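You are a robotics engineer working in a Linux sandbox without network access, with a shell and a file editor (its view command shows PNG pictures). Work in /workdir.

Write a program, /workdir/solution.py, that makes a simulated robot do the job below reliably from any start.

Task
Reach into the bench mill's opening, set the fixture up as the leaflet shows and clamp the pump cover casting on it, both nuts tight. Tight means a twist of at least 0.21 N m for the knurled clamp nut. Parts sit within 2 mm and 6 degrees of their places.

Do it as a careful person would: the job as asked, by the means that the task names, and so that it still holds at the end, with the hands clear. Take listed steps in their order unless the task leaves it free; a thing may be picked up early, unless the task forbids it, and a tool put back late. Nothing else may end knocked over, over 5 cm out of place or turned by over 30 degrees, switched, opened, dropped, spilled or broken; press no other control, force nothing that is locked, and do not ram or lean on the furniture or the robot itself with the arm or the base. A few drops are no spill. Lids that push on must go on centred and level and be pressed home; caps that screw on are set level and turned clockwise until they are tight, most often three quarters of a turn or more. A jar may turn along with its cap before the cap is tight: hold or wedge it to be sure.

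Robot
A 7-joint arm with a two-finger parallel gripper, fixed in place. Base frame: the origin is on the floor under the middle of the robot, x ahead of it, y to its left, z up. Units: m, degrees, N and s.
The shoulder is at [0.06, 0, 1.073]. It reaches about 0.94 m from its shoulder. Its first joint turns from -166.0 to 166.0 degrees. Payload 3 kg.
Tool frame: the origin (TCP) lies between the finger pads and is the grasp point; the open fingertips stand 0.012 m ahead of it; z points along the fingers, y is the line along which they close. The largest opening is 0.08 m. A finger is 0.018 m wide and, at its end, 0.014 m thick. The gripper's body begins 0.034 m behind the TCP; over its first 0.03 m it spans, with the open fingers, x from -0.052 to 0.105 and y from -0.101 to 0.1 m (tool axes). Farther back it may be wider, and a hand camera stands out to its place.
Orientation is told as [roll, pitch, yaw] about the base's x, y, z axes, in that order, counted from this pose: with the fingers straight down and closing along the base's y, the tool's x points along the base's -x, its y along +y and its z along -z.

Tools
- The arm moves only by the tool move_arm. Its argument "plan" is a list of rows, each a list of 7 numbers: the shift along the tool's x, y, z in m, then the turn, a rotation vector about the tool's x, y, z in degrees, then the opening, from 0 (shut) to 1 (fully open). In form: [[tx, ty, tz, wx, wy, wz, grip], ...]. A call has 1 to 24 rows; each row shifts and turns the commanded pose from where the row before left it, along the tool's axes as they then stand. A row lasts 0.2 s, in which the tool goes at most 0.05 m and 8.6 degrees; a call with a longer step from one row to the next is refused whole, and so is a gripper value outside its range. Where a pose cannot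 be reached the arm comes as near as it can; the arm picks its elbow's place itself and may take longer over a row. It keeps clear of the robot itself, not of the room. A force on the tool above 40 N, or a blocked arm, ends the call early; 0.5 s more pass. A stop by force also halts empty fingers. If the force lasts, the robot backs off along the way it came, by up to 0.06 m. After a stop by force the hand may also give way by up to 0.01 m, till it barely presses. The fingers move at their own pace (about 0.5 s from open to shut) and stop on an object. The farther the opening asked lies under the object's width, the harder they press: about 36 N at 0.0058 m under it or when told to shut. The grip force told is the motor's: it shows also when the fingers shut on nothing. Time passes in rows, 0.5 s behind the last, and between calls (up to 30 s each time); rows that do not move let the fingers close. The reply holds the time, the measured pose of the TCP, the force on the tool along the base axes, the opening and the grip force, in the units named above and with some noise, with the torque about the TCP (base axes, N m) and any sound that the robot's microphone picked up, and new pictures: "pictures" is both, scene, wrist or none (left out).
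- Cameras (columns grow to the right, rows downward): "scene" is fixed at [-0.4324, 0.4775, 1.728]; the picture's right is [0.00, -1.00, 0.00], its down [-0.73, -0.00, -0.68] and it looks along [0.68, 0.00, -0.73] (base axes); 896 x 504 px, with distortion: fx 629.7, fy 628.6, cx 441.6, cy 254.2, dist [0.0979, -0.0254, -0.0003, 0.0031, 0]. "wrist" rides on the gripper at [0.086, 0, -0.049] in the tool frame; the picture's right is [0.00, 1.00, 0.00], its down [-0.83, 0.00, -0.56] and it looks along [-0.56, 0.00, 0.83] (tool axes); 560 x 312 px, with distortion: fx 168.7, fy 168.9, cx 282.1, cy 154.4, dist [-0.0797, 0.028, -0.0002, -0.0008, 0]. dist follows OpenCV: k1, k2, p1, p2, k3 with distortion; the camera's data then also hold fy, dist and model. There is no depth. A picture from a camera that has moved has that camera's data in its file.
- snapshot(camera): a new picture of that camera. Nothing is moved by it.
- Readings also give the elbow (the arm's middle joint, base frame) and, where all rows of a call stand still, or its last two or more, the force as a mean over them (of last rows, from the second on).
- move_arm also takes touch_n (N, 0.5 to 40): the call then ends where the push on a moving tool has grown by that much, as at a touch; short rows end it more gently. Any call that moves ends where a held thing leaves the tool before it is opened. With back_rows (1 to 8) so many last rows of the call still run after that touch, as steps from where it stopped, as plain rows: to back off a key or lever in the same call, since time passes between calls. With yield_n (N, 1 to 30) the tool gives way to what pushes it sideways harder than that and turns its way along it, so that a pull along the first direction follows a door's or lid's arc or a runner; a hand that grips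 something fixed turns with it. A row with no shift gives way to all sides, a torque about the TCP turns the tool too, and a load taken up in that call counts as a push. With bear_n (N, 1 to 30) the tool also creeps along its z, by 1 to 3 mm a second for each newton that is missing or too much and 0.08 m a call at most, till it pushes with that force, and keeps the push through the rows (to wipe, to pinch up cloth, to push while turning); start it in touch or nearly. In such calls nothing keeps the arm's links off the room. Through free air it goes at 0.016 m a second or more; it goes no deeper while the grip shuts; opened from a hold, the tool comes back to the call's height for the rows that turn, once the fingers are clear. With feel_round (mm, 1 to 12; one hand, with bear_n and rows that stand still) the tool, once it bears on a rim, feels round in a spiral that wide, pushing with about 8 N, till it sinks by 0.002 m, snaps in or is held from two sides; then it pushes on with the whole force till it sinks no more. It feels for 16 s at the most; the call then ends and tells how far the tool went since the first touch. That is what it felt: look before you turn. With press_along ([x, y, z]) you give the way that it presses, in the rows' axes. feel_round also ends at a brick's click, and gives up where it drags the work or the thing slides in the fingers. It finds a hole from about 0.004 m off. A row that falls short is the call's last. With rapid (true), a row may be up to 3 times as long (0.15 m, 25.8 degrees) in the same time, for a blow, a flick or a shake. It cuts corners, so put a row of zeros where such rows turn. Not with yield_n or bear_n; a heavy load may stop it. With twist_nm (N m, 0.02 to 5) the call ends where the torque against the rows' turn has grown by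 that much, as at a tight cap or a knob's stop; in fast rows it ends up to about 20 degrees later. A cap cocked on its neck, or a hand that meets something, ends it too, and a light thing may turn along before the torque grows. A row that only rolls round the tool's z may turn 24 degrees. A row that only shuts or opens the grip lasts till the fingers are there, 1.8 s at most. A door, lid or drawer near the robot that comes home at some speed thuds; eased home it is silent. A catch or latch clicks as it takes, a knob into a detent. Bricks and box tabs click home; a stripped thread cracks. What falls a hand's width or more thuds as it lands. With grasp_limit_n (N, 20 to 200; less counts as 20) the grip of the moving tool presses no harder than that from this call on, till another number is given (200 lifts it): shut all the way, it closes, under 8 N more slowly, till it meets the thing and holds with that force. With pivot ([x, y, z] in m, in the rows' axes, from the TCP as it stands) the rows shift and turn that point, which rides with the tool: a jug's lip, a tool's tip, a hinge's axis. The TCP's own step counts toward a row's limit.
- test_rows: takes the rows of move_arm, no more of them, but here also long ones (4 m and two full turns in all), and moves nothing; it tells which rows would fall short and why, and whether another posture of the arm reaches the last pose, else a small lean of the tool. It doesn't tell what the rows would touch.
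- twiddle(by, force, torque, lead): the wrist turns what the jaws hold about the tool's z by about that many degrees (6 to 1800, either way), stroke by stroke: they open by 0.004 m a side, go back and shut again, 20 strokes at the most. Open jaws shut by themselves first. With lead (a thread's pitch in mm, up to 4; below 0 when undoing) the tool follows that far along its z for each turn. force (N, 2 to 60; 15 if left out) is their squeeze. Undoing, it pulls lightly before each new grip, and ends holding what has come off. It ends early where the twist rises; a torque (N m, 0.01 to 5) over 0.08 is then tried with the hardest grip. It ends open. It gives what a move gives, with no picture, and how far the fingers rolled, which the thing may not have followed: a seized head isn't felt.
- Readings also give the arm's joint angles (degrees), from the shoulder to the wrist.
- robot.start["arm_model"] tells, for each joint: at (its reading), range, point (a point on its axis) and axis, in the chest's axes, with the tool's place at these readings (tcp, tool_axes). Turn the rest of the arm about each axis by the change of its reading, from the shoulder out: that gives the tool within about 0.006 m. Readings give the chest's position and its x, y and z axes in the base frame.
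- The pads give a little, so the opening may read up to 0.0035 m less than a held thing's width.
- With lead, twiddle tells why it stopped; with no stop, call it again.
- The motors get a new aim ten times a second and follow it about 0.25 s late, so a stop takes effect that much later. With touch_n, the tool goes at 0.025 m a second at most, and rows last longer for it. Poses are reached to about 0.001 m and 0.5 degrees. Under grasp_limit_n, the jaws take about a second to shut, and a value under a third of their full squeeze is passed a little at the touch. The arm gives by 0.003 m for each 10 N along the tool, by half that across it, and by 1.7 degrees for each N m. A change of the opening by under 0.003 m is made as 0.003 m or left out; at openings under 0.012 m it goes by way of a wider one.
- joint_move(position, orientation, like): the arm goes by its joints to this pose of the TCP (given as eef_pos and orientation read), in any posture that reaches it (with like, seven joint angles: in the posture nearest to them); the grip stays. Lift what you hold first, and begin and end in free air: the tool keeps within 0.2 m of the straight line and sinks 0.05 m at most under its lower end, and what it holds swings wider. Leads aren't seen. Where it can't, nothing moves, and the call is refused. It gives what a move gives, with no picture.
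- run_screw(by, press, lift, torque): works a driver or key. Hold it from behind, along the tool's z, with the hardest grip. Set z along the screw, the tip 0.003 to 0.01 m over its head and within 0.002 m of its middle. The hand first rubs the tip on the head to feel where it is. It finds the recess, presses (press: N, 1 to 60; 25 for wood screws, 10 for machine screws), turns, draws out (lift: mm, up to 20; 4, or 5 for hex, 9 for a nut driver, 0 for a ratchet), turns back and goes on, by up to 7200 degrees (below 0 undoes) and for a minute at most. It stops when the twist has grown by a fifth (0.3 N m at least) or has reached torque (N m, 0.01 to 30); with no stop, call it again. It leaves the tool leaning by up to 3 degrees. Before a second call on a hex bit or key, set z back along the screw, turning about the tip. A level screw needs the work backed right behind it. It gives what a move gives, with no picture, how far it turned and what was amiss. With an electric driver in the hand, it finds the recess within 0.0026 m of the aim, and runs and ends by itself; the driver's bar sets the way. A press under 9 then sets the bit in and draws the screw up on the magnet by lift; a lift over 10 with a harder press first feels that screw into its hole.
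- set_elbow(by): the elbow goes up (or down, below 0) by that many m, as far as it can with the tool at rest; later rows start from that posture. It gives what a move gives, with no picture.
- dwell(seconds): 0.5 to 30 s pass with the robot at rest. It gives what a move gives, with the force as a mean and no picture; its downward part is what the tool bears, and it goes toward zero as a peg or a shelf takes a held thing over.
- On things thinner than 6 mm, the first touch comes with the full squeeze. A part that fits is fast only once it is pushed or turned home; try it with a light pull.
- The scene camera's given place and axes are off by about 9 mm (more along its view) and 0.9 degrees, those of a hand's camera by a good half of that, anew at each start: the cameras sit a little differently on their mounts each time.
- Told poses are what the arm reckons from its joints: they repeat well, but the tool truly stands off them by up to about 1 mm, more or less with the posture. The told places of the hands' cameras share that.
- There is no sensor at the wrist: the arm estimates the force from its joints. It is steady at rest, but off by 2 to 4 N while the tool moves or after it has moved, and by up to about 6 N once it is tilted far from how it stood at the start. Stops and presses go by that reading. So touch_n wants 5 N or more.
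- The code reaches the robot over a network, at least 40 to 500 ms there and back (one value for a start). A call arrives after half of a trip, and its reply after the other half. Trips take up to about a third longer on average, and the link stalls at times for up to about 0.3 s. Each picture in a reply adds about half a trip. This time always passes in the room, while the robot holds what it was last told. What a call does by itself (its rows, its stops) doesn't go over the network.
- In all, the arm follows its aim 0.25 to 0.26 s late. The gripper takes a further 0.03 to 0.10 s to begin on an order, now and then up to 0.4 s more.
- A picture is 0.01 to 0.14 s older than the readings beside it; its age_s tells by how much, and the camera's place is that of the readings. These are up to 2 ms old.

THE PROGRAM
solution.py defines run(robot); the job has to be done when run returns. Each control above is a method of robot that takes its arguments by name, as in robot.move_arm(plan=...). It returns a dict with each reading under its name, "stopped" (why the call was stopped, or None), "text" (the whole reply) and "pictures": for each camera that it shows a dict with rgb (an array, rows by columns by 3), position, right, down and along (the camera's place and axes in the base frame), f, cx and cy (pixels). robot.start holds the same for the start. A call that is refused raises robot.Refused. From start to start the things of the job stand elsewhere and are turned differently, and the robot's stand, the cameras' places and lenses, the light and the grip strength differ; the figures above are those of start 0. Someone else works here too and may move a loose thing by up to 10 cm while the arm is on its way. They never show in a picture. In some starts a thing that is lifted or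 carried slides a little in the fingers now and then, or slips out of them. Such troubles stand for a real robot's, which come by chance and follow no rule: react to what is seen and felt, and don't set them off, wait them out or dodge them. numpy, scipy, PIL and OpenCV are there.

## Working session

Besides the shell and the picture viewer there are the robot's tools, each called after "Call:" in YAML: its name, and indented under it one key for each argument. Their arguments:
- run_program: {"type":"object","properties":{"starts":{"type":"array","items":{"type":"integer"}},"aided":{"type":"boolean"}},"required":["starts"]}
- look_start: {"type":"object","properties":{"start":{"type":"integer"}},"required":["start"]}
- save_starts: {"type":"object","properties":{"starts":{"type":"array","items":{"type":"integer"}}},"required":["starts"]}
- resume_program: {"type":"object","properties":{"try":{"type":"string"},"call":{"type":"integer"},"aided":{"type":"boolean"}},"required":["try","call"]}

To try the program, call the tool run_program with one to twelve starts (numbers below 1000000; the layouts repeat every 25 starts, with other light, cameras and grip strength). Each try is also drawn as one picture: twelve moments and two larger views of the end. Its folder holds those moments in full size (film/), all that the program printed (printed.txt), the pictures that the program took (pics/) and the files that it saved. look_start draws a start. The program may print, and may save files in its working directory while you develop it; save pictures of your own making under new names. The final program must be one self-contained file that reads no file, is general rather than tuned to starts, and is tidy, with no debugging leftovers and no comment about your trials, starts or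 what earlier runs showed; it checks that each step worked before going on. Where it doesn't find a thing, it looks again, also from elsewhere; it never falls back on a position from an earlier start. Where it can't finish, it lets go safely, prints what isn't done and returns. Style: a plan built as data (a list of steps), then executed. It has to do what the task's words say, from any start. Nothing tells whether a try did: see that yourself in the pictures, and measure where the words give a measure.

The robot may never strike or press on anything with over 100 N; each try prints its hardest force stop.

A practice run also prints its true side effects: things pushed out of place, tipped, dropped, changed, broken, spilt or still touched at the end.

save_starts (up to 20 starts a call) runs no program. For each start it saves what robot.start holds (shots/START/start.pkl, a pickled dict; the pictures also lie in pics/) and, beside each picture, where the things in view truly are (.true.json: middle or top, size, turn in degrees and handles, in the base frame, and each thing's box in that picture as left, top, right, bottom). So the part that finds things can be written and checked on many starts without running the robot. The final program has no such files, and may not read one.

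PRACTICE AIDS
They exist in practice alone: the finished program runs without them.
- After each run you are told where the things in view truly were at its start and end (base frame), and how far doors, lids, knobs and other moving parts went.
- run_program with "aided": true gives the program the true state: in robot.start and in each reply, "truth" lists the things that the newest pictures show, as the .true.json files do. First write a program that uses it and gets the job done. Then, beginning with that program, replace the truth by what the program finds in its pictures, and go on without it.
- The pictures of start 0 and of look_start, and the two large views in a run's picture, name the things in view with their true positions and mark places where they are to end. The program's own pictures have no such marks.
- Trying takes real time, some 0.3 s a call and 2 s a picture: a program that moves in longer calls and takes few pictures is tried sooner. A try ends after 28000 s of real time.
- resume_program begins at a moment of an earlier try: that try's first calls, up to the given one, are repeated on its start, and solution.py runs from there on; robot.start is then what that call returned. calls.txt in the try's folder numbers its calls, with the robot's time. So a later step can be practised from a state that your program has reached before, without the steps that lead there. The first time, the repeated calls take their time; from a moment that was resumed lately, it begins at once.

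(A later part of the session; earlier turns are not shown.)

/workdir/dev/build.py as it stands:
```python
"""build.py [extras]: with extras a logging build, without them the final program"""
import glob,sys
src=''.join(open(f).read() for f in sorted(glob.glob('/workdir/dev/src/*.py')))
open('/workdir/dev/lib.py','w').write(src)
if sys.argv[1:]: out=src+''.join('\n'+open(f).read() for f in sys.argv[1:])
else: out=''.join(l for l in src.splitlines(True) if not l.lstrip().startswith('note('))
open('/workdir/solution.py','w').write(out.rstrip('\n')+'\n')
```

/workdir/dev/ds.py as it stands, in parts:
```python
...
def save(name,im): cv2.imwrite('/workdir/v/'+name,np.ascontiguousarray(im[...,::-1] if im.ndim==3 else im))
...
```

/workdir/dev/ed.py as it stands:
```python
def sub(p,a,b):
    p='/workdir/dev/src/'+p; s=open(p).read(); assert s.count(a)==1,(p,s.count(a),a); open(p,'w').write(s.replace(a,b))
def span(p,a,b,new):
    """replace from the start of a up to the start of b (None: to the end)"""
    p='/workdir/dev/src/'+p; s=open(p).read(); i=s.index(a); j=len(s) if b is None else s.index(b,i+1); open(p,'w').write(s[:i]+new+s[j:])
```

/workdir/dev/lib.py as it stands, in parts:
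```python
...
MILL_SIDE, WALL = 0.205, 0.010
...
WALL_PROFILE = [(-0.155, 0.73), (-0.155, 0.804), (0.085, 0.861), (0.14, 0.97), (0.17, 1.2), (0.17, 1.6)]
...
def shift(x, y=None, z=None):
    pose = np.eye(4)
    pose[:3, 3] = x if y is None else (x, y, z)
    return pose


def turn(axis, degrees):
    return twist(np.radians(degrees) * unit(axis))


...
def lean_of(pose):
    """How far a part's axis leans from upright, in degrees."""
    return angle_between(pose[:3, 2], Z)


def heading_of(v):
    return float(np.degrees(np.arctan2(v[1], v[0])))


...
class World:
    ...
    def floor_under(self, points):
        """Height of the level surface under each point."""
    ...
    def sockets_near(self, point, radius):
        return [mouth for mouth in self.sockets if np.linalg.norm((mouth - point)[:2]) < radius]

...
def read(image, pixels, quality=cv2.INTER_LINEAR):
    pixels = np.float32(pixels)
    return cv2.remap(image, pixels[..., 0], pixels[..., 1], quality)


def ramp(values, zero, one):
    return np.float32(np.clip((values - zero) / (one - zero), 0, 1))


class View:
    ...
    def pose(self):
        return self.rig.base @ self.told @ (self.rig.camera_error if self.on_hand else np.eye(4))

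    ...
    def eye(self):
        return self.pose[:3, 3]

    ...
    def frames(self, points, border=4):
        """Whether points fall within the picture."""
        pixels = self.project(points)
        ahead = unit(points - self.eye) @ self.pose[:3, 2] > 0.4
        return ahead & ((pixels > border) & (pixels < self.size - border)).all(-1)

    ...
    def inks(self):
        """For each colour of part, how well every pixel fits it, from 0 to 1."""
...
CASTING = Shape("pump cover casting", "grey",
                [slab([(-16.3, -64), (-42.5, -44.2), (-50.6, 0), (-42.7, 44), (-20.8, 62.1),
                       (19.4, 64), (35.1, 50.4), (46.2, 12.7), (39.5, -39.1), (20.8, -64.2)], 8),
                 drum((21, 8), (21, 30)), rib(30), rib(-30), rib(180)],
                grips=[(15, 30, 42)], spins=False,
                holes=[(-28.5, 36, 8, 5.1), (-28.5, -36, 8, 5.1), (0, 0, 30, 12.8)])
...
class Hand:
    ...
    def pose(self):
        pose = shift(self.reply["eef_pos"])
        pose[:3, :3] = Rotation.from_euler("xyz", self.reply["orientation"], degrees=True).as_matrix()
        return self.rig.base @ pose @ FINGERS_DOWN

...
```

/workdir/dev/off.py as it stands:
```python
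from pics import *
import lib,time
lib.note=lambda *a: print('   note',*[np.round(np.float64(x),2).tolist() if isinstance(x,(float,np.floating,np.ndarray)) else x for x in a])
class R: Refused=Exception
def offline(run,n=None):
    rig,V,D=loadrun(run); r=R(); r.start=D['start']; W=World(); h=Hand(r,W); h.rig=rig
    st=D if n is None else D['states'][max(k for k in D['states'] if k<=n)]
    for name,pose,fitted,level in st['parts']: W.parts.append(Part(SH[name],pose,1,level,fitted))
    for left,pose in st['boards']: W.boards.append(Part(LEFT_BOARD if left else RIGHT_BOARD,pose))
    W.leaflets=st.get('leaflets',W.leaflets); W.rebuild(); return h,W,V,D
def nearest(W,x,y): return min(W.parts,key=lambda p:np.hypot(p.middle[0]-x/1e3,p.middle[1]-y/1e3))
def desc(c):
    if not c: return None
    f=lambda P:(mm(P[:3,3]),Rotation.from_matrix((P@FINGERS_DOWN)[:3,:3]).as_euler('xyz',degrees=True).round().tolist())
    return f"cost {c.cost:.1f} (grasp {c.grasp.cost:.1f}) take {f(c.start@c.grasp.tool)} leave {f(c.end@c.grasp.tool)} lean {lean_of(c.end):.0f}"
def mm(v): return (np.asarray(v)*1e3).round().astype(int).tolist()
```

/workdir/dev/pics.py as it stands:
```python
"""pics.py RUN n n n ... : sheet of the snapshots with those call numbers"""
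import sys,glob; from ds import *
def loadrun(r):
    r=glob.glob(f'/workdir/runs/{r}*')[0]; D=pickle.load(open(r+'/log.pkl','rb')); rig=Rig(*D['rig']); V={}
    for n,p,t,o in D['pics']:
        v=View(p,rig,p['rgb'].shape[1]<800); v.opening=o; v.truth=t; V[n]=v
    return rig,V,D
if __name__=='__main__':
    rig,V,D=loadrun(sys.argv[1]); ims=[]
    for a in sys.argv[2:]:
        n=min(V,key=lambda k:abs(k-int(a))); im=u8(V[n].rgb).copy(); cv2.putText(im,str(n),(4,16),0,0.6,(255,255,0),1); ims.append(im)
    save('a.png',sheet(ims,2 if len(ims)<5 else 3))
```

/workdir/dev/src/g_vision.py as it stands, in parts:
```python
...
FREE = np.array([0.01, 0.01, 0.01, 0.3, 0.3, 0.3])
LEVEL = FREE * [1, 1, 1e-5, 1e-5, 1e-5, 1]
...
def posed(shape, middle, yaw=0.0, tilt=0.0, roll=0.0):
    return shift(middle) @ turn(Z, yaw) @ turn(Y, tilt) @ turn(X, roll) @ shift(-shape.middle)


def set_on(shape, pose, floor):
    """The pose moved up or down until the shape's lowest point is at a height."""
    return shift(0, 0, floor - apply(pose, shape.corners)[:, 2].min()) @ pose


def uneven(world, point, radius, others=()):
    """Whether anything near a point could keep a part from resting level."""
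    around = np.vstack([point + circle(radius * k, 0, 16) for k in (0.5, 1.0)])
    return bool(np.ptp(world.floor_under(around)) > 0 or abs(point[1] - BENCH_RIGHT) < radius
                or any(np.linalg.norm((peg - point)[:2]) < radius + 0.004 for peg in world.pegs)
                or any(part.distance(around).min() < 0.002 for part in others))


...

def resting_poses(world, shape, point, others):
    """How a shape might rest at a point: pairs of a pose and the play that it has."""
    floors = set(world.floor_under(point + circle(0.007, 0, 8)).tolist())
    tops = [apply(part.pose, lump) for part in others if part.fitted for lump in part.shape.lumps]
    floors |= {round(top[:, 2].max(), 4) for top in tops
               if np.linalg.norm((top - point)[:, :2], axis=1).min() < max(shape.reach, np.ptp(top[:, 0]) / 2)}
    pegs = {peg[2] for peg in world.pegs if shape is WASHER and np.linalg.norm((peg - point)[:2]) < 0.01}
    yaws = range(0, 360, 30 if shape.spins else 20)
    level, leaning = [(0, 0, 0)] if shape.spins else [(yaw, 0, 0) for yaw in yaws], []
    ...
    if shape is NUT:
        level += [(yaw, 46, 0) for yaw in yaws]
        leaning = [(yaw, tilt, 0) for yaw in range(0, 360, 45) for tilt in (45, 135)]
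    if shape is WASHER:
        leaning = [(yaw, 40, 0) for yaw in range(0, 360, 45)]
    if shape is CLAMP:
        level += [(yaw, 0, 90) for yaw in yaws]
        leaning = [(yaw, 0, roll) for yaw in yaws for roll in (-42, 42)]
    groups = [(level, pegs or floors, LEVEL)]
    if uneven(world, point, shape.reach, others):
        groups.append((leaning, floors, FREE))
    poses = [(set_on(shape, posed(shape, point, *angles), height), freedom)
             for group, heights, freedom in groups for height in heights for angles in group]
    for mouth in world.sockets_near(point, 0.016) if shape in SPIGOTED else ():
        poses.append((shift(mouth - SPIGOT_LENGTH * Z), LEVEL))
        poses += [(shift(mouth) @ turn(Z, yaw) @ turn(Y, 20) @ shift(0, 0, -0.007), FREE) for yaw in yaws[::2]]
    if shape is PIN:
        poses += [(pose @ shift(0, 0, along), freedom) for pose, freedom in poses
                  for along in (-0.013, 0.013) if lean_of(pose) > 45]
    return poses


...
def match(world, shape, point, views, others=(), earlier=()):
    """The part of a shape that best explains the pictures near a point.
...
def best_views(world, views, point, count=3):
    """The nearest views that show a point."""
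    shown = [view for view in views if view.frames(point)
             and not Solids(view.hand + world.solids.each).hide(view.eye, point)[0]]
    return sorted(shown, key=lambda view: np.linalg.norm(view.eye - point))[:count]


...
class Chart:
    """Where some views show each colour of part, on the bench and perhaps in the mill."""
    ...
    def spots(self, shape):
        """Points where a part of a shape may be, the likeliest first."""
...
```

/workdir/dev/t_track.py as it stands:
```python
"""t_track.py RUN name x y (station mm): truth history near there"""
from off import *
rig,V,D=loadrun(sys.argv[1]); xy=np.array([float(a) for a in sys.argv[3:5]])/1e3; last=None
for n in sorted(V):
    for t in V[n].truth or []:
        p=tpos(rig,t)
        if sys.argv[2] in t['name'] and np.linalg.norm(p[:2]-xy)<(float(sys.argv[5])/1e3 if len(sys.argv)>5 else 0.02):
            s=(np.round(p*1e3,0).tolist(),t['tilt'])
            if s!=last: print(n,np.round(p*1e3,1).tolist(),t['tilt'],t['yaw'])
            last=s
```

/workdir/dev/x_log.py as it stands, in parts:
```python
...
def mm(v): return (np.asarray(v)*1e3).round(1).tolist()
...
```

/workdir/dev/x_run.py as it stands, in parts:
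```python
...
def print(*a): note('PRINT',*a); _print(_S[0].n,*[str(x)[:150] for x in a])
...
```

Call:
run_program:
  starts: [161,162,163,164,165,166,167,168,169,170,171,172]
  aided: true

```text
start 161: the program ran to its end; ended at 1254 s after 507 calls; force stops 0; side effects: none; picture: runs/033_start161/film.png
truly, at the start (base frame, m): brass rest pad middle [0.093, 0.589, 0.742], turned 172.0 degrees; brass rest pad middle [0.328, 0.389, 0.742], turned 80.0 degrees; brass rest pad middle [0.097, 0.643, 0.742], turned -172.0 degrees; locating pin middle [0.238, 0.721, 0.75], turned 24.0 degrees; heel post middle [0.28, 0.368, 0.75], turned -91.0 degrees; strap clamp middle [0.703, -0.025, 0.751], turned 42.0 degrees; thick washer middle [0.189, 0.539, 0.755], turned 45.0 degrees; locating pin middle [0.22, 0.764, 0.75], turned -164.0 degrees; heel post middle [0.163, 0.499, 0.755], turned -35.0 degrees; strap clamp middle [0.665, 0.101, 0.751], turned -128.0 degrees; thick washer middle [0.231, 0.496, 0.755], turned 45.0 degrees; pump cover casting middle [0.79, 0.192, 0.745], turned -156.0 degrees; knurled clamp nut middle [0.499, 0.167, 0.739], turned -15.0 degrees; knurled clamp nut middle [0.559, 0.067, 0.739], turned -52.0 degrees; parts board middle [0.27, 0.578, 0.743], turned -45.0 degrees
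truly, at the end (base frame, m): locating pin middle [0.556, 0.349, 0.845], turned 103.0 degrees; heel post middle [0.474, 0.482, 0.845], turned -14.0 degrees; strap clamp middle [0.494, 0.462, 0.863], turned 134.0 degrees; thick washer middle [0.495, 0.462, 0.871], turned 141.0 degrees; locating pin middle [0.505, 0.4, 0.846], turned -139.0 degrees; strap clamp middle [0.617, 0.338, 0.863], turned -45.0 degrees; thick washer middle [0.616, 0.34, 0.871], turned 65.0 degrees; pump cover casting middle [0.549, 0.393, 0.864], turned -45.0 degrees; knurled clamp nut middle [0.495, 0.461, 0.883], turned -111.0 degrees; knurled clamp nut middle [0.617, 0.339, 0.883], turned -168.0 degrees; parts board middle [0.686, 0.051, 0.737], turned -45.0 degrees; parts board middle [0.27, 0.578, 0.743], turned -45.0 degrees
333 right strap clamp: the strap clamp does not lie as it did
504 The fixture is set up and the casting is clamped.

start 162: the program ran to its end; ended at 1295 s after 583 calls; force stops 0; side effects: none; picture: runs/033_start162/film.png
truly, at the start (base frame, m): brass rest pad middle [0.27, 0.69, 0.747], turned 146.0 degrees; brass rest pad middle [0.028, 0.654, 0.742], turned -64.0 degrees; brass rest pad middle [0.313, 0.307, 0.742], turned 68.0 degrees; locating pin middle [0.073, 0.658, 0.75], turned 60.0 degrees; heel post middle [0.111, 0.633, 0.75], turned 93.0 degrees; strap clamp middle [0.562, 0.023, 0.751], turned -165.0 degrees; thick washer middle [0.122, 0.532, 0.755], turned 45.0 degrees; locating pin middle [0.31, 0.545, 0.75], turned -171.0 degrees; heel post middle [0.298, 0.598, 0.755], turned -156.0 degrees; strap clamp middle [0.666, -0.031, 0.736], turned -141.0 degrees; thick washer middle [0.165, 0.49, 0.755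], turned 45.0 degrees; pump cover casting middle [0.71, 0.195, 0.745], turned -148.0 degrees; knurled clamp nut middle [0.409, 0.153, 0.739], turned -61.0 degrees; knurled clamp nut middle [0.68, 0.064, 0.754], turned 160.0 degrees
truly, at the end (base frame, m): locating pin middle [0.434, 0.401, 0.846], turned 38.0 degrees; heel post middle [0.403, 0.482, 0.845], turned -167.0 degrees; strap clamp middle [0.547, 0.338, 0.863], turned -45.0 degrees; thick washer middle [0.545, 0.34, 0.871], turned 132.0 degrees; locating pin middle [0.485, 0.35, 0.846], turned 129.0 degrees; heel post middle [0.567, 0.318, 0.845], turned 15.0 degrees; strap clamp middle [0.424, 0.463, 0.863], turned 134.0 degrees; thick washer middle [0.425, 0.461, 0.871], turned 67.0 degrees; pump cover casting middle [0.478, 0.394, 0.864], turned -45.0 degrees; knurled clamp nut middle [0.424, 0.461, 0.883], turned -158.0 degrees; knurled clamp nut middle [0.546, 0.339, 0.883], turned 111.0 degrees; parts board middle [0.589, 0.063, 0.737], turned -46.0 degrees; parts board middle [0.204, 0.571, 0.743], turned -45.0 degrees
580 The fixture is set up and the casting is clamped.

start 163: the program ran to its end; ended at 1359 s after 545 calls; force stops 0; side effects: none; picture: runs/033_start163/film.png
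truly, at the start (base frame, m): brass rest pad middle [0.708, 0.344, 0.742], turned -139.0 degrees; brass rest pad middle [0.482, 0.045, 0.742], turned -12.0 degrees; brass rest pad middle [0.468, 0.0, 0.742], turned 128.0 degrees; locating pin middle [0.659, 0.334, 0.75], turned -39.0 degrees; heel post middle [0.457, 0.101, 0.75], turned 142.0 degrees; strap clamp middle [0.797, -0.386, 0.736], turned 176.0 degrees; thick washer middle [0.513, 0.24, 0.755], turned 0.0 degrees; locating pin middle [0.486, -0.087, 0.75], turned -134.0 degrees; heel post middle [0.452, -0.128, 0.75], turned -1.0 degrees; strap clamp middle [0.651, -0.359, 0.736], turned -149.0 degrees; thick washer middle [0.513, 0.18, 0.755], turned 0.0 degrees; pump cover casting middle [0.758, -0.515, 0.745], turned 159.0 degrees; knurled clamp nut middle [0.473, -0.265, 0.739], turned -95.0 degrees; knurled clamp nut middle [0.446, -0.401, 0.742], turned 114.0 degrees; parts board middle [0.598, 0.21, 0.743], turned -90.0 degrees
truly, at the end (base frame, m): locating pin middle [0.64, -0.074, 0.846], turned 13.0 degrees; heel post middle [0.676, 0.006, 0.845], turned -124.0 degrees; strap clamp middle [0.677, -0.023, 0.863], turned 90.0 degrees; heel post middle [0.676, -0.226, 0.845], turned 97.0 degrees; strap clamp middle [0.676, -0.198, 0.863], turned -91.0 degrees; pump cover casting middle [0.667, -0.109, 0.864], turned -90.0 degrees; knurled clamp nut middle [0.676, -0.024, 0.883], turned -180.0 degrees; knurled clamp nut middle [0.676, -0.196, 0.883], turned 7.0 degrees; parts board middle [0.542, -0.425, 0.737], turned -79.0 degrees; parts board middle [0.598, 0.21, 0.743], turned -90.0 degrees
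542 The fixture is set up and the casting is clamped.

start 164: the program ran to its end; ended at 1186 s after 494 calls; force stops 0; side effects: none; picture: runs/033_start164/film.png
truly, at the start (base frame, m): brass rest pad middle [0.673, 0.012, 0.742], turned 2.0 degrees; brass rest pad middle [0.544, -0.099, 0.742], turned -88.0 degrees; brass rest pad middle [0.594, -0.041, 0.742], turned 60.0 degrees; locating pin middle [0.843, -0.089, 0.75], turned -156.0 degrees; heel post middle [0.513, -0.125, 0.75], turned 152.0 degrees; strap clamp middle [0.159, -0.696, 0.744], turned -100.0 degrees; thick washer middle [0.66, -0.081, 0.755], turned -46.0 degrees; locating pin middle [0.739, -0.019, 0.75], turned -154.0 degrees; heel post middle [0.423, -0.243, 0.75], turned -138.0 degrees; strap clamp middle [0.244, -0.594, 0.751], turned -140.0 degrees; thick washer middle [0.617, -0.123, 0.755], turned -46.0 degrees; pump cover casting middle [0.339, -0.708, 0.745], turned 108.0 degrees; knurled clamp nut middle [0.105, -0.646, 0.739], turned -79.0 degrees; knurled clamp nut middle [0.195, -0.47, 0.739], turned 140.0 degrees
truly, at the end (base frame, m): locating pin middle [0.506, -0.398, 0.846], turned -122.0 degrees; heel post middle [0.424, -0.531, 0.845], turned -88.0 degrees; strap clamp middle [0.444, -0.511, 0.863], turned -136.0 degrees; thick washer middle [0.446, -0.51, 0.871], turned 38.0 degrees; locating pin middle [0.455, -0.449, 0.846], turned -82.0 degrees; heel post middle [0.589, -0.367, 0.845], turned -61.0 degrees; strap clamp middle [0.568, -0.387, 0.863], turned 45.0 degrees; thick washer middle [0.568, -0.388, 0.871], turned 0.0 degrees; pump cover casting middle [0.499, -0.442, 0.864], turned -135.0 degrees; knurled clamp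 nut middle [0.446, -0.51, 0.883], turned -3.0 degrees; knurled clamp nut middle [0.567, -0.389, 0.883], turned 71.0 degrees; parts board middle [0.206, -0.581, 0.737], turned -140.0 degrees; parts board middle [0.698, -0.163, 0.743], turned -136.0 degrees
491 The fixture is set up and the casting is clamped.

start 165: the program ran to its end; ended at 1365 s after 526 calls; force stops 0; side effects: none; picture: runs/033_start165/film.png
truly, at the start (base frame, m): brass rest pad middle [0.158, 0.455, 0.742], turned -53.0 degrees; brass rest pad middle [0.079, 0.468, 0.742], turned -131.0 degrees; brass rest pad middle [0.216, 0.39, 0.742], turned -48.0 degrees; locating pin middle [-0.004, 0.665, 0.75], turned -146.0 degrees; heel post middle [0.272, 0.73, 0.739], turned -45.0 degrees; strap clamp middle [0.469, 0.148, 0.749], turned 150.0 degrees; thick washer middle [0.087, 0.568, 0.755], turned 45.0 degrees; locating pin middle [0.281, 0.323, 0.75], turned -7.0 degrees; heel post middle [0.184, 0.366, 0.75], turned 175.0 degrees; strap clamp middle [0.589, 0.172, 0.751], turned 133.0 degrees; thick washer middle [0.13, 0.525, 0.755], turned 45.0 degrees; pump cover casting middle [0.703, 0.274, 0.745], turned -131.0 degrees; knurled clamp nut middle [0.601, 0.026, 0.739], turned -78.0 degrees; knurled clamp nut middle [0.365, 0.181, 0.739], turned 20.0 degrees
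truly, at the end (base frame, m): locating pin middle [0.399, 0.435, 0.846], turned -119.0 degrees; heel post middle [0.532, 0.353, 0.845], turned 12.0 degrees; strap clamp middle [0.511, 0.373, 0.863], turned -46.0 degrees; thick washer middle [0.511, 0.375, 0.871], turned 137.0 degrees; locating pin middle [0.45, 0.384, 0.845], turned 67.0 degrees; heel post middle [0.368, 0.517, 0.845], turned -88.0 degrees; strap clamp middle [0.389, 0.497, 0.863], turned 135.0 degrees; thick washer middle [0.389, 0.496, 0.871], turned 66.0 degrees; pump cover casting middle [0.443, 0.428, 0.864], turned -45.0 degrees; knurled clamp nut middle [0.511, 0.375, 0.883], turned 110.0 degrees; knurled clamp nut middle [0.389, 0.496, 0.883], turned 146.0 degrees; parts board middle [0.562, 0.121, 0.737], turned -48.0 degrees; parts board middle [0.168, 0.607, 0.743], turned -45.0 degrees
523 The fixture is set up and the casting is clamped.

start 166: the program ran to its end; ended at 1707 s after 778 calls; force stops 0; side effects: none; picture: runs/033_start166/film.png
truly, at the start (base frame, m): brass rest pad middle [0.276, 0.614, 0.747], turned -30.0 degrees; brass rest pad middle [0.108, 0.66, 0.747], turned 2.0 degrees; brass rest pad middle [0.145, 0.738, 0.742], turned 135.0 degrees; locating pin middle [-0.002, 0.599, 0.75], turned -120.0 degrees; heel post middle [0.233, 0.549, 0.75], turned -145.0 degrees; strap clamp middle [0.61, 0.239, 0.736], turned -86.0 degrees; thick washer middle [0.052, 0.532, 0.755], turned 45.0 degrees; locating pin middle [0.065, 0.677, 0.75], turned 164.0 degrees; heel post middle [0.056, 0.725, 0.75], turned 60.0 degrees; strap clamp middle [0.375, 0.156, 0.736], turned -92.0 degrees; thick washer middle [0.094, 0.49, 0.755], turned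 45.0 degrees; pump cover casting middle [0.705, 0.176, 0.745], turned -138.0 degrees; knurled clamp nut middle [0.541, 0.136, 0.754], turned 96.0 degrees; knurled clamp nut middle [0.63, 0.006, 0.739], turned 157.0 degrees
truly, at the end (base frame, m): locating pin middle [0.414, 0.349, 0.846], turned -47.0 degrees; heel post middle [0.496, 0.318, 0.845], turned 9.0 degrees; strap clamp middle [0.354, 0.462, 0.863], turned 136.0 degrees; thick washer middle [0.475, 0.339, 0.871], turned 139.0 degrees; locating pin middle [0.363, 0.4, 0.845], turned -163.0 degrees; heel post middle [0.332, 0.482, 0.845], turned 176.0 degrees; strap clamp middle [0.476, 0.338, 0.863], turned -45.0 degrees; thick washer middle [0.354, 0.461, 0.871], turned 69.0 degrees; pump cover casting middle [0.408, 0.393, 0.864], turned -46.0 degrees; knurled clamp nut middle [0.354, 0.461, 0.883], turned -11.0 degrees; knurled clamp nut middle [0.475, 0.339, 0.883], turned -26.0 degrees; parts board middle [0.532, 0.073, 0.737], turned -45.0 degrees; parts board middle [0.133, 0.571, 0.743], turned -45.0 degrees
439 casting: the pump cover casting is no longer where it was
775 The fixture is set up and the casting is clamped.

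start 167: the program ran to its end; ended at 1981 s after 950 calls; force stops 0; side effects: none; picture: runs/033_start167/film.png
truly, at the start (base frame, m): brass rest pad middle [0.157, 0.54, 0.742], turned 9.0 degrees; brass rest pad middle [0.188, 0.485, 0.742], turned 146.0 degrees; brass rest pad middle [0.124, 0.512, 0.742], turned -82.0 degrees; locating pin middle [0.063, 0.741, 0.75], turned 121.0 degrees; heel post middle [0.248, 0.614, 0.75], turned 171.0 degrees; strap clamp middle [0.446, 0.163, 0.736], turned -59.0 degrees; thick washer middle [0.087, 0.638, 0.755], turned 45.0 degrees; locating pin middle [0.077, 0.775, 0.75], turned 1.0 degrees; heel post middle [0.018, 0.779, 0.75], turned -43.0 degrees; strap clamp middle [0.567, 0.022, 0.736], turned -31.0 degrees; thick washer middle [0.13, 0.596, 0.755], turned 45.0 degrees; knurled clamp nut middle [0.725, 0.279, 0.739], turned 77.0 degrees; knurled clamp nut middle [0.518, 0.163, 0.754], turned -176.0 degrees
truly, at the end (base frame, m): locating pin middle [0.45, 0.455, 0.845], turned -166.0 degrees; heel post middle [0.532, 0.424, 0.845], turned 157.0 degrees; strap clamp middle [0.511, 0.444, 0.863], turned -45.0 degrees; thick washer middle [0.511, 0.445, 0.871], turned 144.0 degrees; locating pin middle [0.399, 0.506, 0.845], turned 24.0 degrees; heel post middle [0.368, 0.588, 0.845], turned 51.0 degrees; strap clamp middle [0.389, 0.567, 0.863], turned 135.0 degrees; thick washer middle [0.389, 0.567, 0.871], turned 66.0 degrees; pump cover casting middle [0.443, 0.499, 0.864], turned -45.0 degrees; knurled clamp nut middle [0.389, 0.567, 0.883], turned -15.0 degrees; knurled clamp nut middle [0.511, 0.445, 0.883], turned 95.0 degrees; parts board middle [0.564,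 0.164, 0.737], turned -48.0 degrees; parts board middle [0.168, 0.677, 0.743], turned -45.0 degrees
251 right heel post: the heel post left the fingers
395 right heel post: the heel post does not sit in its place
407 right heel post: the heel post does not lie as it did
415 right heel post: the heel post is no longer where it was
730 right strap clamp: the strap clamp left the fingers
947 The fixture is set up and the casting is clamped.

start 168: the program ran to its end; ended at 1363 s after 532 calls; force stops 0; side effects: none; picture: runs/033_start168/film.png
truly, at the start (base frame, m): brass rest pad middle [0.018, 0.549, 0.742], turned -179.0 degrees; brass rest pad middle [0.147, 0.741, 0.742], turned -111.0 degrees; locating pin middle [0.176, 0.438, 0.75], turned -98.0 degrees; strap clamp middle [0.588, -0.031, 0.736], turned -49.0 degrees; thick washer middle [0.087, 0.568, 0.755], turned 45.0 degrees; locating pin middle [0.304, 0.616, 0.75], turned 92.0 degrees; heel post middle [0.15, 0.792, 0.75], turned -65.0 degrees; strap clamp middle [0.599, 0.22, 0.747], turned -20.0 degrees; thick washer middle [0.129, 0.525, 0.755], turned 45.0 degrees; pump cover casting middle [0.729, 0.283, 0.745], turned -22.0 degrees; knurled clamp nut middle [0.604, 0.021, 0.744], turned -60.0 degrees; knurled clamp nut middle [0.67, 0.177, 0.739], turned -108.0 degrees; parts board middle [0.168, 0.607, 0.743], turned -45.0 degrees
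truly, at the end (base frame, m): locating pin middle [0.398, 0.436, 0.845], turned 37.0 degrees; heel post middle [0.368, 0.518, 0.845], turned -28.0 degrees; strap clamp middle [0.388, 0.497, 0.863], turned 135.0 degrees; locating pin middle [0.449, 0.385, 0.845], turned 36.0 degrees; strap clamp middle [0.51, 0.374, 0.863], turned -45.0 degrees; thick washer middle [0.51, 0.374, 0.871], turned 69.0 degrees; pump cover casting middle [0.442, 0.429, 0.864], turned -45.0 degrees; knurled clamp nut middle [0.511, 0.375, 0.883], turned -32.0 degrees; knurled clamp nut middle [0.389, 0.496, 0.883], turned 162.0 degrees; parts board middle [0.578, 0.119, 0.737], turned -45.0 degrees; parts board middle [0.168, 0.607, 0.743], turned -45.0 degrees
529 The fixture is set up and the casting is clamped.

start 169: the program ran to its end; ended at 1231 s after 538 calls; force stops 0; side effects: none; picture: runs/033_start169/film.png
truly, at the start (base frame, m): brass rest pad middle [0.07, 0.765, 0.742], turned 47.0 degrees; brass rest pad middle [0.018, 0.715, 0.742], turned -5.0 degrees; brass rest pad middle [0.175, 0.496, 0.742], turned 8.0 degrees; locating pin middle [0.017, 0.597, 0.75], turned 95.0 degrees; heel post middle [0.058, 0.718, 0.739], turned 43.0 degrees; strap clamp middle [0.448, 0.204, 0.736], turned 109.0 degrees; thick washer middle [0.089, 0.631, 0.755], turned 42.0 degrees; locating pin middle [0.169, 0.817, 0.75], turned -177.0 degrees; heel post middle [0.239, 0.468, 0.75], turned 166.0 degrees; strap clamp middle [0.597, 0.182, 0.751], turned 46.0 degrees; thick washer middle [0.129, 0.587, 0.755], turned 42.0 degrees; pump cover casting middle [0.747, 0.34, 0.745], turned 111.0 degrees; knurled clamp nut middle [0.638, 0.101, 0.739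], turned 168.0 degrees; knurled clamp nut middle [0.713, 0.133, 0.739], turned -81.0 degrees
truly, at the end (base frame, m): locating pin middle [0.399, 0.506, 0.845], turned 126.0 degrees; strap clamp middle [0.512, 0.445, 0.863], turned -45.0 degrees; locating pin middle [0.45, 0.455, 0.845], turned 46.0 degrees; heel post middle [0.368, 0.588, 0.845], turned 108.0 degrees; strap clamp middle [0.389, 0.568, 0.863], turned 135.0 degrees; thick washer middle [0.389, 0.568, 0.871], turned 55.0 degrees; pump cover casting middle [0.443, 0.5, 0.864], turned -45.0 degrees; knurled clamp nut middle [0.389, 0.567, 0.883], turned -20.0 degrees; knurled clamp nut middle [0.511, 0.445, 0.883], turned 70.0 degrees; parts board middle [0.586, 0.185, 0.737], turned -46.0 degrees; parts board middle [0.172, 0.666, 0.743], turned -48.0 degrees
179 right locating pin: the locating pin has turned in the fingers
535 The fixture is set up and the casting is clamped.

start 170: the program ran to its end; ended at 1288 s after 504 calls; force stops 0; side effects: none; picture: runs/033_start170/film.png
truly, at the start (base frame, m): brass rest pad middle [0.164, 0.376, 0.742], turned -80.0 degrees; brass rest pad middle [-0.001, 0.515, 0.742], turned 140.0 degrees; brass rest pad middle [0.183, 0.341, 0.742], turned 149.0 degrees; locating pin middle [0.046, 0.579, 0.75], turned -52.0 degrees; heel post middle [0.373, 0.627, 0.75], turned -105.0 degrees; strap clamp middle [0.742, 0.05, 0.736], turned -39.0 degrees; thick washer middle [0.087, 0.497, 0.755], turned 45.0 degrees; locating pin middle [0.004, 0.471, 0.737], turned 133.0 degrees; heel post middle [0.329, 0.592, 0.75], turned 110.0 degrees; strap clamp middle [0.465, 0.025, 0.736], turned -37.0 degrees; thick washer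 middle [0.129, 0.455, 0.755], turned 45.0 degrees; pump cover casting middle [0.714, 0.222, 0.745], turned 50.0 degrees; knurled clamp nut middle [0.322, 0.155, 0.739], turned 15.0 degrees; knurled clamp nut middle [0.765, 0.143, 0.739], turned -128.0 degrees
truly, at the end (base frame, m): locating pin middle [0.399, 0.365, 0.845], turned -22.0 degrees; heel post middle [0.368, 0.447, 0.845], turned -60.0 degrees; strap clamp middle [0.388, 0.427, 0.863], turned 135.0 degrees; thick washer middle [0.39, 0.425, 0.871], turned 138.0 degrees; locating pin middle [0.45, 0.314, 0.845], turned -19.0 degrees; heel post middle [0.532, 0.283, 0.845], turned -64.0 degrees; strap clamp middle [0.511, 0.303, 0.863], turned -44.0 degrees; thick washer middle [0.51, 0.303, 0.871], turned 67.0 degrees; pump cover casting middle [0.443, 0.358, 0.864], turned -45.0 degrees; knurled clamp nut middle [0.511, 0.304, 0.883], turned 116.0 degrees; knurled clamp nut middle [0.389, 0.426, 0.883], turned 145.0 degrees; parts board middle [0.578, 0.048, 0.737], turned -45.0 degrees; parts board middle [0.168, 0.536, 0.743], turned -45.0 degrees
501 The fixture is set up and the casting is clamped.

start 171: the program ran to its end; ended at 2776 s after 1473 calls; force stops 1, the hardest at 40 N; side effects: none; picture: runs/033_start171/film.png
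truly, at the start (base frame, m): brass rest pad middle [0.28, 0.579, 0.742], turned 116.0 degrees; brass rest pad middle [0.372, 0.307, 0.742], turned 7.0 degrees; brass rest pad middle [0.141, 0.524, 0.742], turned -98.0 degrees; locating pin middle [0.178, 0.504, 0.75], turned 136.0 degrees; heel post middle [0.484, 0.594, 0.739], turned -49.0 degrees; strap clamp middle [0.836, -0.076, 0.736], turned -56.0 degrees; thick washer middle [0.264, 0.462, 0.755], turned 45.0 degrees; locating pin middle [0.424, 0.216, 0.75], turned -147.0 degrees; heel post middle [0.477, 0.486, 0.75], turned -132.0 degrees; strap clamp middle [0.758, 0.067, 0.751], turned 60.0 degrees; thick washer middle [0.306, 0.419, 0.755], turned 45.0 degrees; pump cover casting middle [0.912, 0.151, 0.745], turned 27.0 degrees; knurled clamp nut middle [0.566, 0.096, 0.739], turned 154.0 degrees; knurled clamp nut middle [0.595, 0.026, 0.739], turned 87.0 degrees
truly, at the end (base frame, m): brass rest pad middle [0.595, 0.297, 0.837], turned 52.0 degrees; brass rest pad middle [0.59, 0.365, 0.837], turned 87.0 degrees; brass rest pad middle [0.662, 0.293, 0.837], turned -74.0 degrees; locating pin middle [0.627, 0.278, 0.845], turned -142.0 degrees; heel post middle [0.708, 0.247, 0.845], turned -4.0 degrees; strap clamp middle [0.836, -0.076, 0.736], turned -56.0 degrees; thick washer middle [0.264, 0.462, 0.755], turned 45.0 degrees; locating pin middle [0.575, 0.329, 0.845], turned -121.0 degrees; heel post middle [0.544, 0.411, 0.845], turned 179.0 degrees; strap clamp middle [0.758, 0.067, 0.751], turned 60.0 degrees; thick washer middle [0.306, 0.419, 0.755], turned 45.0 degrees; pump cover casting middle [0.574, 0.209, 0.805], turned -51.0 degrees; knurled clamp nut middle [0.566, 0.096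, 0.739], turned 154.0 degrees; knurled clamp nut middle [0.595, 0.026, 0.739], turned 87.0 degrees; parts board middle [0.737, -0.008, 0.737], turned -42.0 degrees; parts board middle [0.345, 0.501, 0.743], turned -45.0 degrees
312 casting: the pump cover casting left the fingers
507 stock: missing ['pump cover casting']
507 casting: no loose pump cover casting has been found
701 stock: missing ['pump cover casting']
701 casting: no loose pump cover casting has been found
897 stock: missing ['pump cover casting']
897 casting: no loose pump cover casting has been found
1108 stock: missing ['pump cover casting']
1108 casting: no loose pump cover casting has been found
1283 stock: missing ['pump cover casting']
1283 casting: no loose pump cover casting has been found
1470 stock: missing ['pump cover casting']
1470 casting: no loose pump cover casting has been found
1470 Stopped: no loose pump cover casting has been found. Not done: casting, left strap clamp, right strap clamp, left washer, right washer, left nut on it

start 172: the program ran to its end; ended at 1567 s after 619 calls; force stops 0; side effects: none; picture: runs/033_start172/film.png
truly, at the start (base frame, m): brass rest pad middle [0.578, 0.43, 0.742], turned -64.0 degrees; brass rest pad middle [0.445, 0.332, 0.742], turned 17.0 degrees; brass rest pad middle [0.484, -0.067, 0.742], turned -87.0 degrees; locating pin middle [0.47, 0.124, 0.75], turned -132.0 degrees; heel post middle [0.506, 0.424, 0.739], turned -173.0 degrees; strap clamp middle [0.498, -0.244, 0.751], turned -148.0 degrees; thick washer middle [0.513, 0.34, 0.755], turned 0.0 degrees; locating pin middle [0.661, 0.438, 0.75], turned -66.0 degrees; heel post middle [0.457, 0.217, 0.75], turned 153.0 degrees; strap clamp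 middle [0.597, -0.323, 0.751], turned -16.0 degrees; thick washer middle [0.513, 0.28, 0.755], turned 0.0 degrees; pump cover casting middle [0.733, -0.327, 0.745], turned -81.0 degrees; knurled clamp nut middle [0.495, -0.128, 0.739], turned 129.0 degrees; knurled clamp nut middle [0.524, -0.385, 0.754], turned 13.0 degrees; parts board middle [0.598, 0.31, 0.743], turned -90.0 degrees
truly, at the end (base frame, m): locating pin middle [0.64, 0.025, 0.846], turned -101.0 degrees; heel post middle [0.676, -0.126, 0.845], turned 100.0 degrees; strap clamp middle [0.676, -0.098, 0.863], turned -90.0 degrees; thick washer middle [0.677, 0.076, 0.871], turned 88.0 degrees; locating pin middle [0.641, -0.047, 0.846], turned 11.0 degrees; heel post middle [0.676, 0.106, 0.845], turned -133.0 degrees; strap clamp middle [0.675, 0.076, 0.863], turned 90.0 degrees; thick washer middle [0.676, -0.095, 0.871], turned 22.0 degrees; pump cover casting middle [0.667, -0.011, 0.864], turned -89.0 degrees; knurled clamp nut middle [0.676, -0.096, 0.883], turned 33.0 degrees; knurled clamp nut middle [0.676, 0.076, 0.883], turned -78.0 degrees; parts board middle [0.533, -0.325, 0.737], turned -89.0 degrees; parts board middle [0.598, 0.31, 0.743], turned -90.0 degrees
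131 front rest pad: the brass rest pad left the fingers
395 casting: the pump cover casting has shifted in the fingers
616 The fixture is set up and the casting is clamped.
```

```bash
cd /workdir/dev; python t_ok.py 033 | cut -c1-150; ./lg 033_start171 300 330 170; grep -n STOP /workdir/runs/033_start171/calls.log | cut -c1-260 | grep -v "touch\|pushed\|grown" | head; python t_track.py 033_start171 casting -100 -80 150 2>&1 | tail -8
```

```text
033_start161 14 of 14; worst xy right washer 1.2 z 0.5 yaw 1 tilt {}
033_start162 14 of 14; worst xy right washer 1.1 z 0.5 yaw 1 tilt {}
033_start163 14 of 14; worst xy casting 1.3 z 0.5 yaw 1 tilt {}
033_start164 14 of 14; worst xy right strap clamp 1.2 z 0.5 yaw 1 tilt {}
033_start165 14 of 14; worst xy right strap clamp 1.0 z 0.5 yaw 1 tilt {}
033_start166 14 of 14; worst xy left strap clamp 1.4 z 0.5 yaw 1 tilt {}
033_start167 14 of 14; worst xy left strap clamp 0.7 z 0.5 yaw 0 tilt {}
033_start168 14 of 14; worst xy right washer 1.2 z 0.5 yaw 0 tilt {}
033_start169 14 of 14; worst xy left washer 1.3 z 0.5 yaw 0 tilt {}
033_start170 14 of 14; worst xy right washer 1.7 z 0.5 yaw 1 tilt {}
033_start171 7 of 14; worst xy right heel post 1.4 z 0.5 yaw 0 tilt {}
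033_start172 14 of 14; worst xy left strap clamp 1.6 z 0.5 yaw 1 tilt {'right locating pin': 3}
300 J p=[56.3,-322.5,791.7] o=[-0.2,34.1,179.7] F=[-0.6,-1.1,-1.8] gap=20.1 
   # plan pump cover casting [74.0,-327.65,745.0] 0.0 0.75 6.19
302 {plan: 1} p=[56.2,-322.7,792.0] o=[-0.2,34.2,179.7] F=[-0.6,-1.2,-1.9] gap=60.1 
303 J p=[3.3,-327.6,831.0] o=[0.2,-29.9,-3.5] F=[1.2,-1.6,0.3] gap=60.1 
304 J p=[73.9,-327.6,810.4] o=[0.1,-30.2,-3.3] F=[-0.0,-2.1,-1.5] gap=60.1 
   # last 0.98 0.53 0.39
306 {plan: 1,touch_n: 8} p=[73.8,-327.1,790.6] o=[0.1,-30.2,-3.3] F=[0.1,-1.2,-0.9] gap=60.1 
307 {plan: 9,touch_n: 7} p=[73.5,-327.8,765.5] o=[0.1,-30.2,-3.3] F=[0.5,-0.2,-0.7] gap=60.1 
308 {plan: 1} p=[73.6,-328.0,765.7] o=[0.1,-30.3,-3.3] F=[-0.5,0.1,-0.1] gap=40.3 
309 {plan: 4} p=[73.9,-327.2,795.2] o=[0.1,-30.2,-3.3] F=[-0.4,-0.7,-5.3] gap=40.3 
310 J p=[4.0,-326.9,919.4] o=[0.1,-30.2,-3.3] F=[0.3,-1.4,-4.5] gap=40.3 
311 J p=[-99.6,-163.3,957.1] o=[0.0,-0.1,0.1] F=[1.1,-1.4,-2.6] gap=40.3 
312 J p=[-78.6,-34.8,939.0] o=[0.1,-25.2,-65.0] F=[0.7,-1.3,-2.2] gap=0.0 STOP the held thing left the tool
   # PRINT casting: the pump cover casting left the fingers
313 {plan: 1} p=[-79.2,-36.1,938.4] o=[0.1,-25.1,-65.0] F=[0.8,-1.8,-1.4] gap=8.1 
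314 {plan: 6,touch_n: 15} p=[-79.4,-35.9,967.8] o=[0.1,-25.1,-65.0] F=[-0.1,-0.4,-0.3] gap=8.1 
315 J p=[-226.7,-121.0,875.6] o=[-0.1,33.9,-80.1] F=[0.5,-0.6,0.5] gap=8.1 
317 J p=[-195.0,-310.2,882.4] o=[-0.1,16.9,-100.1] F=[0.6,-0.9,-0.8] gap=8.1 
319 J p=[-85.4,-250.2,881.5] o=[-0.2,16.8,-100.1] F=[-0.0,-1.8,0.0] gap=8.1 
321 J p=[17.2,-301.7,875.2] o=[0.2,34.1,-179.9] F=[0.9,-0.4,-0.8] gap=8.1 
323 J p=[-103.3,-381.9,874.6] o=[0.1,34.0,-179.9] F=[1.6,-0.8,0.6] gap=8.1 
325 J p=[-242.8,61.2,875.3] o=[0.1,33.9,-99.8] F=[1.5,-0.2,0.1] gap=8.1 
327 J p=[-186.5,229.2,875.1] o=[0.0,34.1,-80.1] F=[0.1,-1.3,0.7] gap=8.1 
329 J p=[-81.9,221.6,875.0] o=[0.0,33.8,-99.8] F=[0.1,-0.7,-0.6] gap=8.1 
257:220 move_arm {'bear_n': 10, 'press_along': [-0.42103581336749096, -0.003166174472156724, 0.9070384882689306], 'plan': 2, 'feel_round': 3} t=404 p=[7.0, 120.9, 855.6] o=[-0.3, 25.8, 45.1] F=[-0.4, -2.0, 1.8] M=[0.0, 0.1, 0.14] gap=17.0 STOP stopped in row 2
363:312 joint_move {} t=620 p=[-78.6, -34.8, 939.0] o=[0.1, -25.2, -65.0] F=[0.7, -1.3, -2.2] M=[-0.04, 0.38, -0.03] gap=0.0 STOP the held thing left the tool; the commanded pose is now the measured one
874:813 joint_move {} t=1541 p=[-126.5, -28.5, 841.2] o=[-0.1, -14.8, -20.1] F=[-0.4, 0.3, 2.1] M=[-0.04, 0.07, 0.05] gap=8.1 STOP the force on the tool passed its limit at 40 N (the readings are from after the stop); the commanded pose is now the measured one
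316 [-121.6, -47.5, 806.0] 47 -50.0
623 [-123.0, -50.3, 805.0] 47 -52.0
815 [-122.3, -48.2, 805.0] 47 -51.0
```

View /workdir/runs/033_start171/film.png

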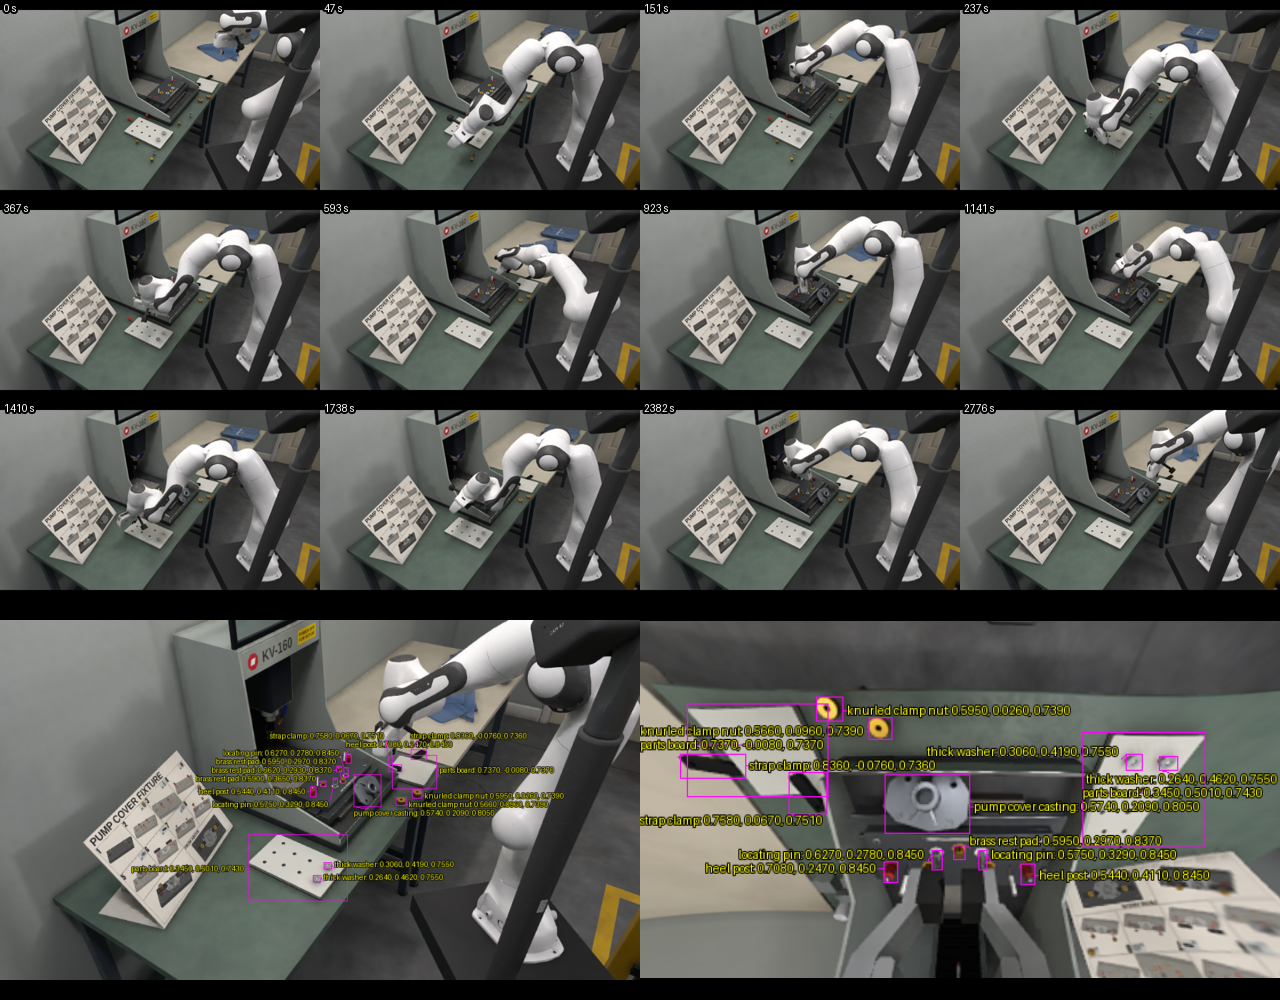

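```bash
cd /workdir/dev; grep -h "PRINT.*left the fingers" /workdir/runs/0{2[5-9],3[0-3]}_*/calls.log | sed 's/.*: the //' | sort | uniq -c; ls -d /workdir/runs/0{2[5-9],3[0-3]}_* | wc -l; python - <<'EOF'
from ed import *
sub('g_vision.py','''def resting_poses(world, shape, point, others):''','''def settled(world, shape, point, yaw):
    """The leaning pose in which a flat part comes to lie lowest with its middle over a point."""
    poses = np.array([posed(shape, point, way, lean) @ shift(shape.middle) @ turn(Z, yaw - way) @ shift(-shape.middle)
                      for way, lean in product(range(0, 360, 30), (15, 30, 45, 60))])
    points = shape.points @ poses[:, :3, :3].swapaxes(1, 2) + poses[:, None, :3, 3]
    x, y, z = np.moveaxis(points, -1, 0)
    walls = np.interp(x, *np.transpose(WALL_PROFILE)) * (np.abs(np.abs(y) - MILL_SIDE + WALL / 2) < WALL / 2)
    lifts = (np.maximum(world.floor_under(points), walls) - z).max(1)
    return shift(0, 0, lifts.min()) @ poses[lifts.argmin()]


def resting_poses(world, shape, point, others):''')
span('g_vision.py','''    groups = [(level, pegs or floors, LEVEL)]''','''    for mouth in world.sockets_near(point, 0.016)''','''    poses = [(set_on(shape, posed(shape, point, *angles), height), LEVEL)
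             for height, angles in product(pegs or floors, level)]
    if uneven(world, point, shape.reach, others):
        poses += [(set_on(shape, posed(shape, point, *angles), height), FREE)
                  for height, angles in product(floors, leaning)]
        poses += [(settled(world, shape, point, yaw), FREE) for yaw in yaws if not shape.spins]
''')
EOF
python build.py x_log.py x_run.py; cat > t_cast.py <<'EOF'
from off import *
h,W,V,D=offline('033_start171',507); ns=[n for n in sorted(V) if 312<n<507]; print(ns)
T=np.array([-.1216,-.0475,.806])
def show(r): return round(r.score,2),mm(r.middle-T),round(lean_of(r.pose)),round(heading_of(r.pose[:,2])),round(heading_of(r.pose[:,0]))
log=open('/workdir/runs/033_start171/calls.log').read()
for lo,hi in ((312,345),(370,425)):
    views=[V[n] for n in ns if lo<n<hi and V[n].eye[2]>0.93]; ch=Chart(W,views,True); sp=ch.spots(CASTING)[:8]
    print(len(views),[mm(p) for p in sp])
    for p in sp:
        if np.linalg.norm((p-T)[:2])<0.06:
            t=time.time(); r=match(W,CASTING,p,best_views(W,views,p),W.parts); print('  ',mm(p),show(r),'%.1fs'%(time.time()-t))
for a,b in zip(ns,ns[1:]):
    if b-a<5 and all(V[n].frames(T,40) and np.linalg.norm(V[n].eye-T)<0.2 for n in (a,b)):
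        for off in ((0,0,-.03),(.015,.01,-.03)):
            r=match(W,CASTING,T+off,[V[a],V[b]],W.parts); print(a,b,show(r))
EOF
python t_cast.py
```

```text
      2 brass rest pad left the fingers
      3 heel post left the fingers
      2 knurled clamp nut left the fingers
      1 locating pin left the fingers
      2 pump cover casting left the fingers
      1 strap clamp left the fingers
      4 thick washer left the fingers
58
[316, 318, 320, 322, 324, 326, 328, 330, 334, 337, 339, 341, 343, 345, 347, 349, 351, 353, 355, 360, 362, 367, 369, 371, 373, 375, 377, 379, 381, 383, 385, 387, 389, 391, 393, 395, 397, 399, 401, 403, 405, 410, 413, 415, 419, 421, 423, 425, 427, 432, 436, 438, 440, 442, 444, 446, 448, 450, 452, 454, 456, 458, 460, 462, 464, 466, 471, 473, 475, 477, 481, 483, 486, 489, 494, 498, 503]
13 [[-122, -157, 772], [145, -166, 772], [-116, 155, 772], [169, -40, 817], [-104, -25, 772], [-47, 125, 847], [148, 119, 772], [46, 122, 847]]
   [-104, -25, 772] (0.13, [5, 27, 56], 0, -155, 95) 3.2s
22 [[-116, 149, 772], [169, -136, 772], [121, 122, 772], [22, -1, 847], [-119, -151, 772], [34, 86, 847], [-119, -28, 772], [-119, -82, 772]]
   [-119, -28, 772] (0.44, [1, 2, 1], 47, -180, -10) 1.9s
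   [-119, -82, 772] (0.15, [-13, -34, 29], 75, -166, 94) 1.7s
```

```bash
cd /workdir/dev; cat > t_cast2.py <<'EOF'
from off import *
rows=[]
for run,lo,hi,n0 in (('033_start171',370,425,507),('033_start167',0,0,0)):
    if not lo: break
    h,W,V,D=offline(run,n0); ns=sorted(V)
    views=[V[n] for n in ns if lo<n<hi and V[n].eye[2]>0.93]
    for v in views:
        colour=np.log(cv2.GaussianBlur(v.rgb,(0,0),0.8)+12)-v.rig.bench_colour
        v.inks['light']=ramp(colour.mean(2),-1.2,0.6)
    ch=Chart(W,views,True)
    f=lambda a: cv2.resize(np.uint8(np.clip(a,0,1)*255)[::-1,::-1],None,fx=2,fy=2)
    rows+=[f(ch.inks['grey']*ch.searched),f(ch.inks['light']*ch.searched),f(ch.inks['grey']*ch.inks['light']*ch.searched)]
save('a.png',np.vstack(rows))
EOF
python t_cast2.py
```

```text
(no output)
```

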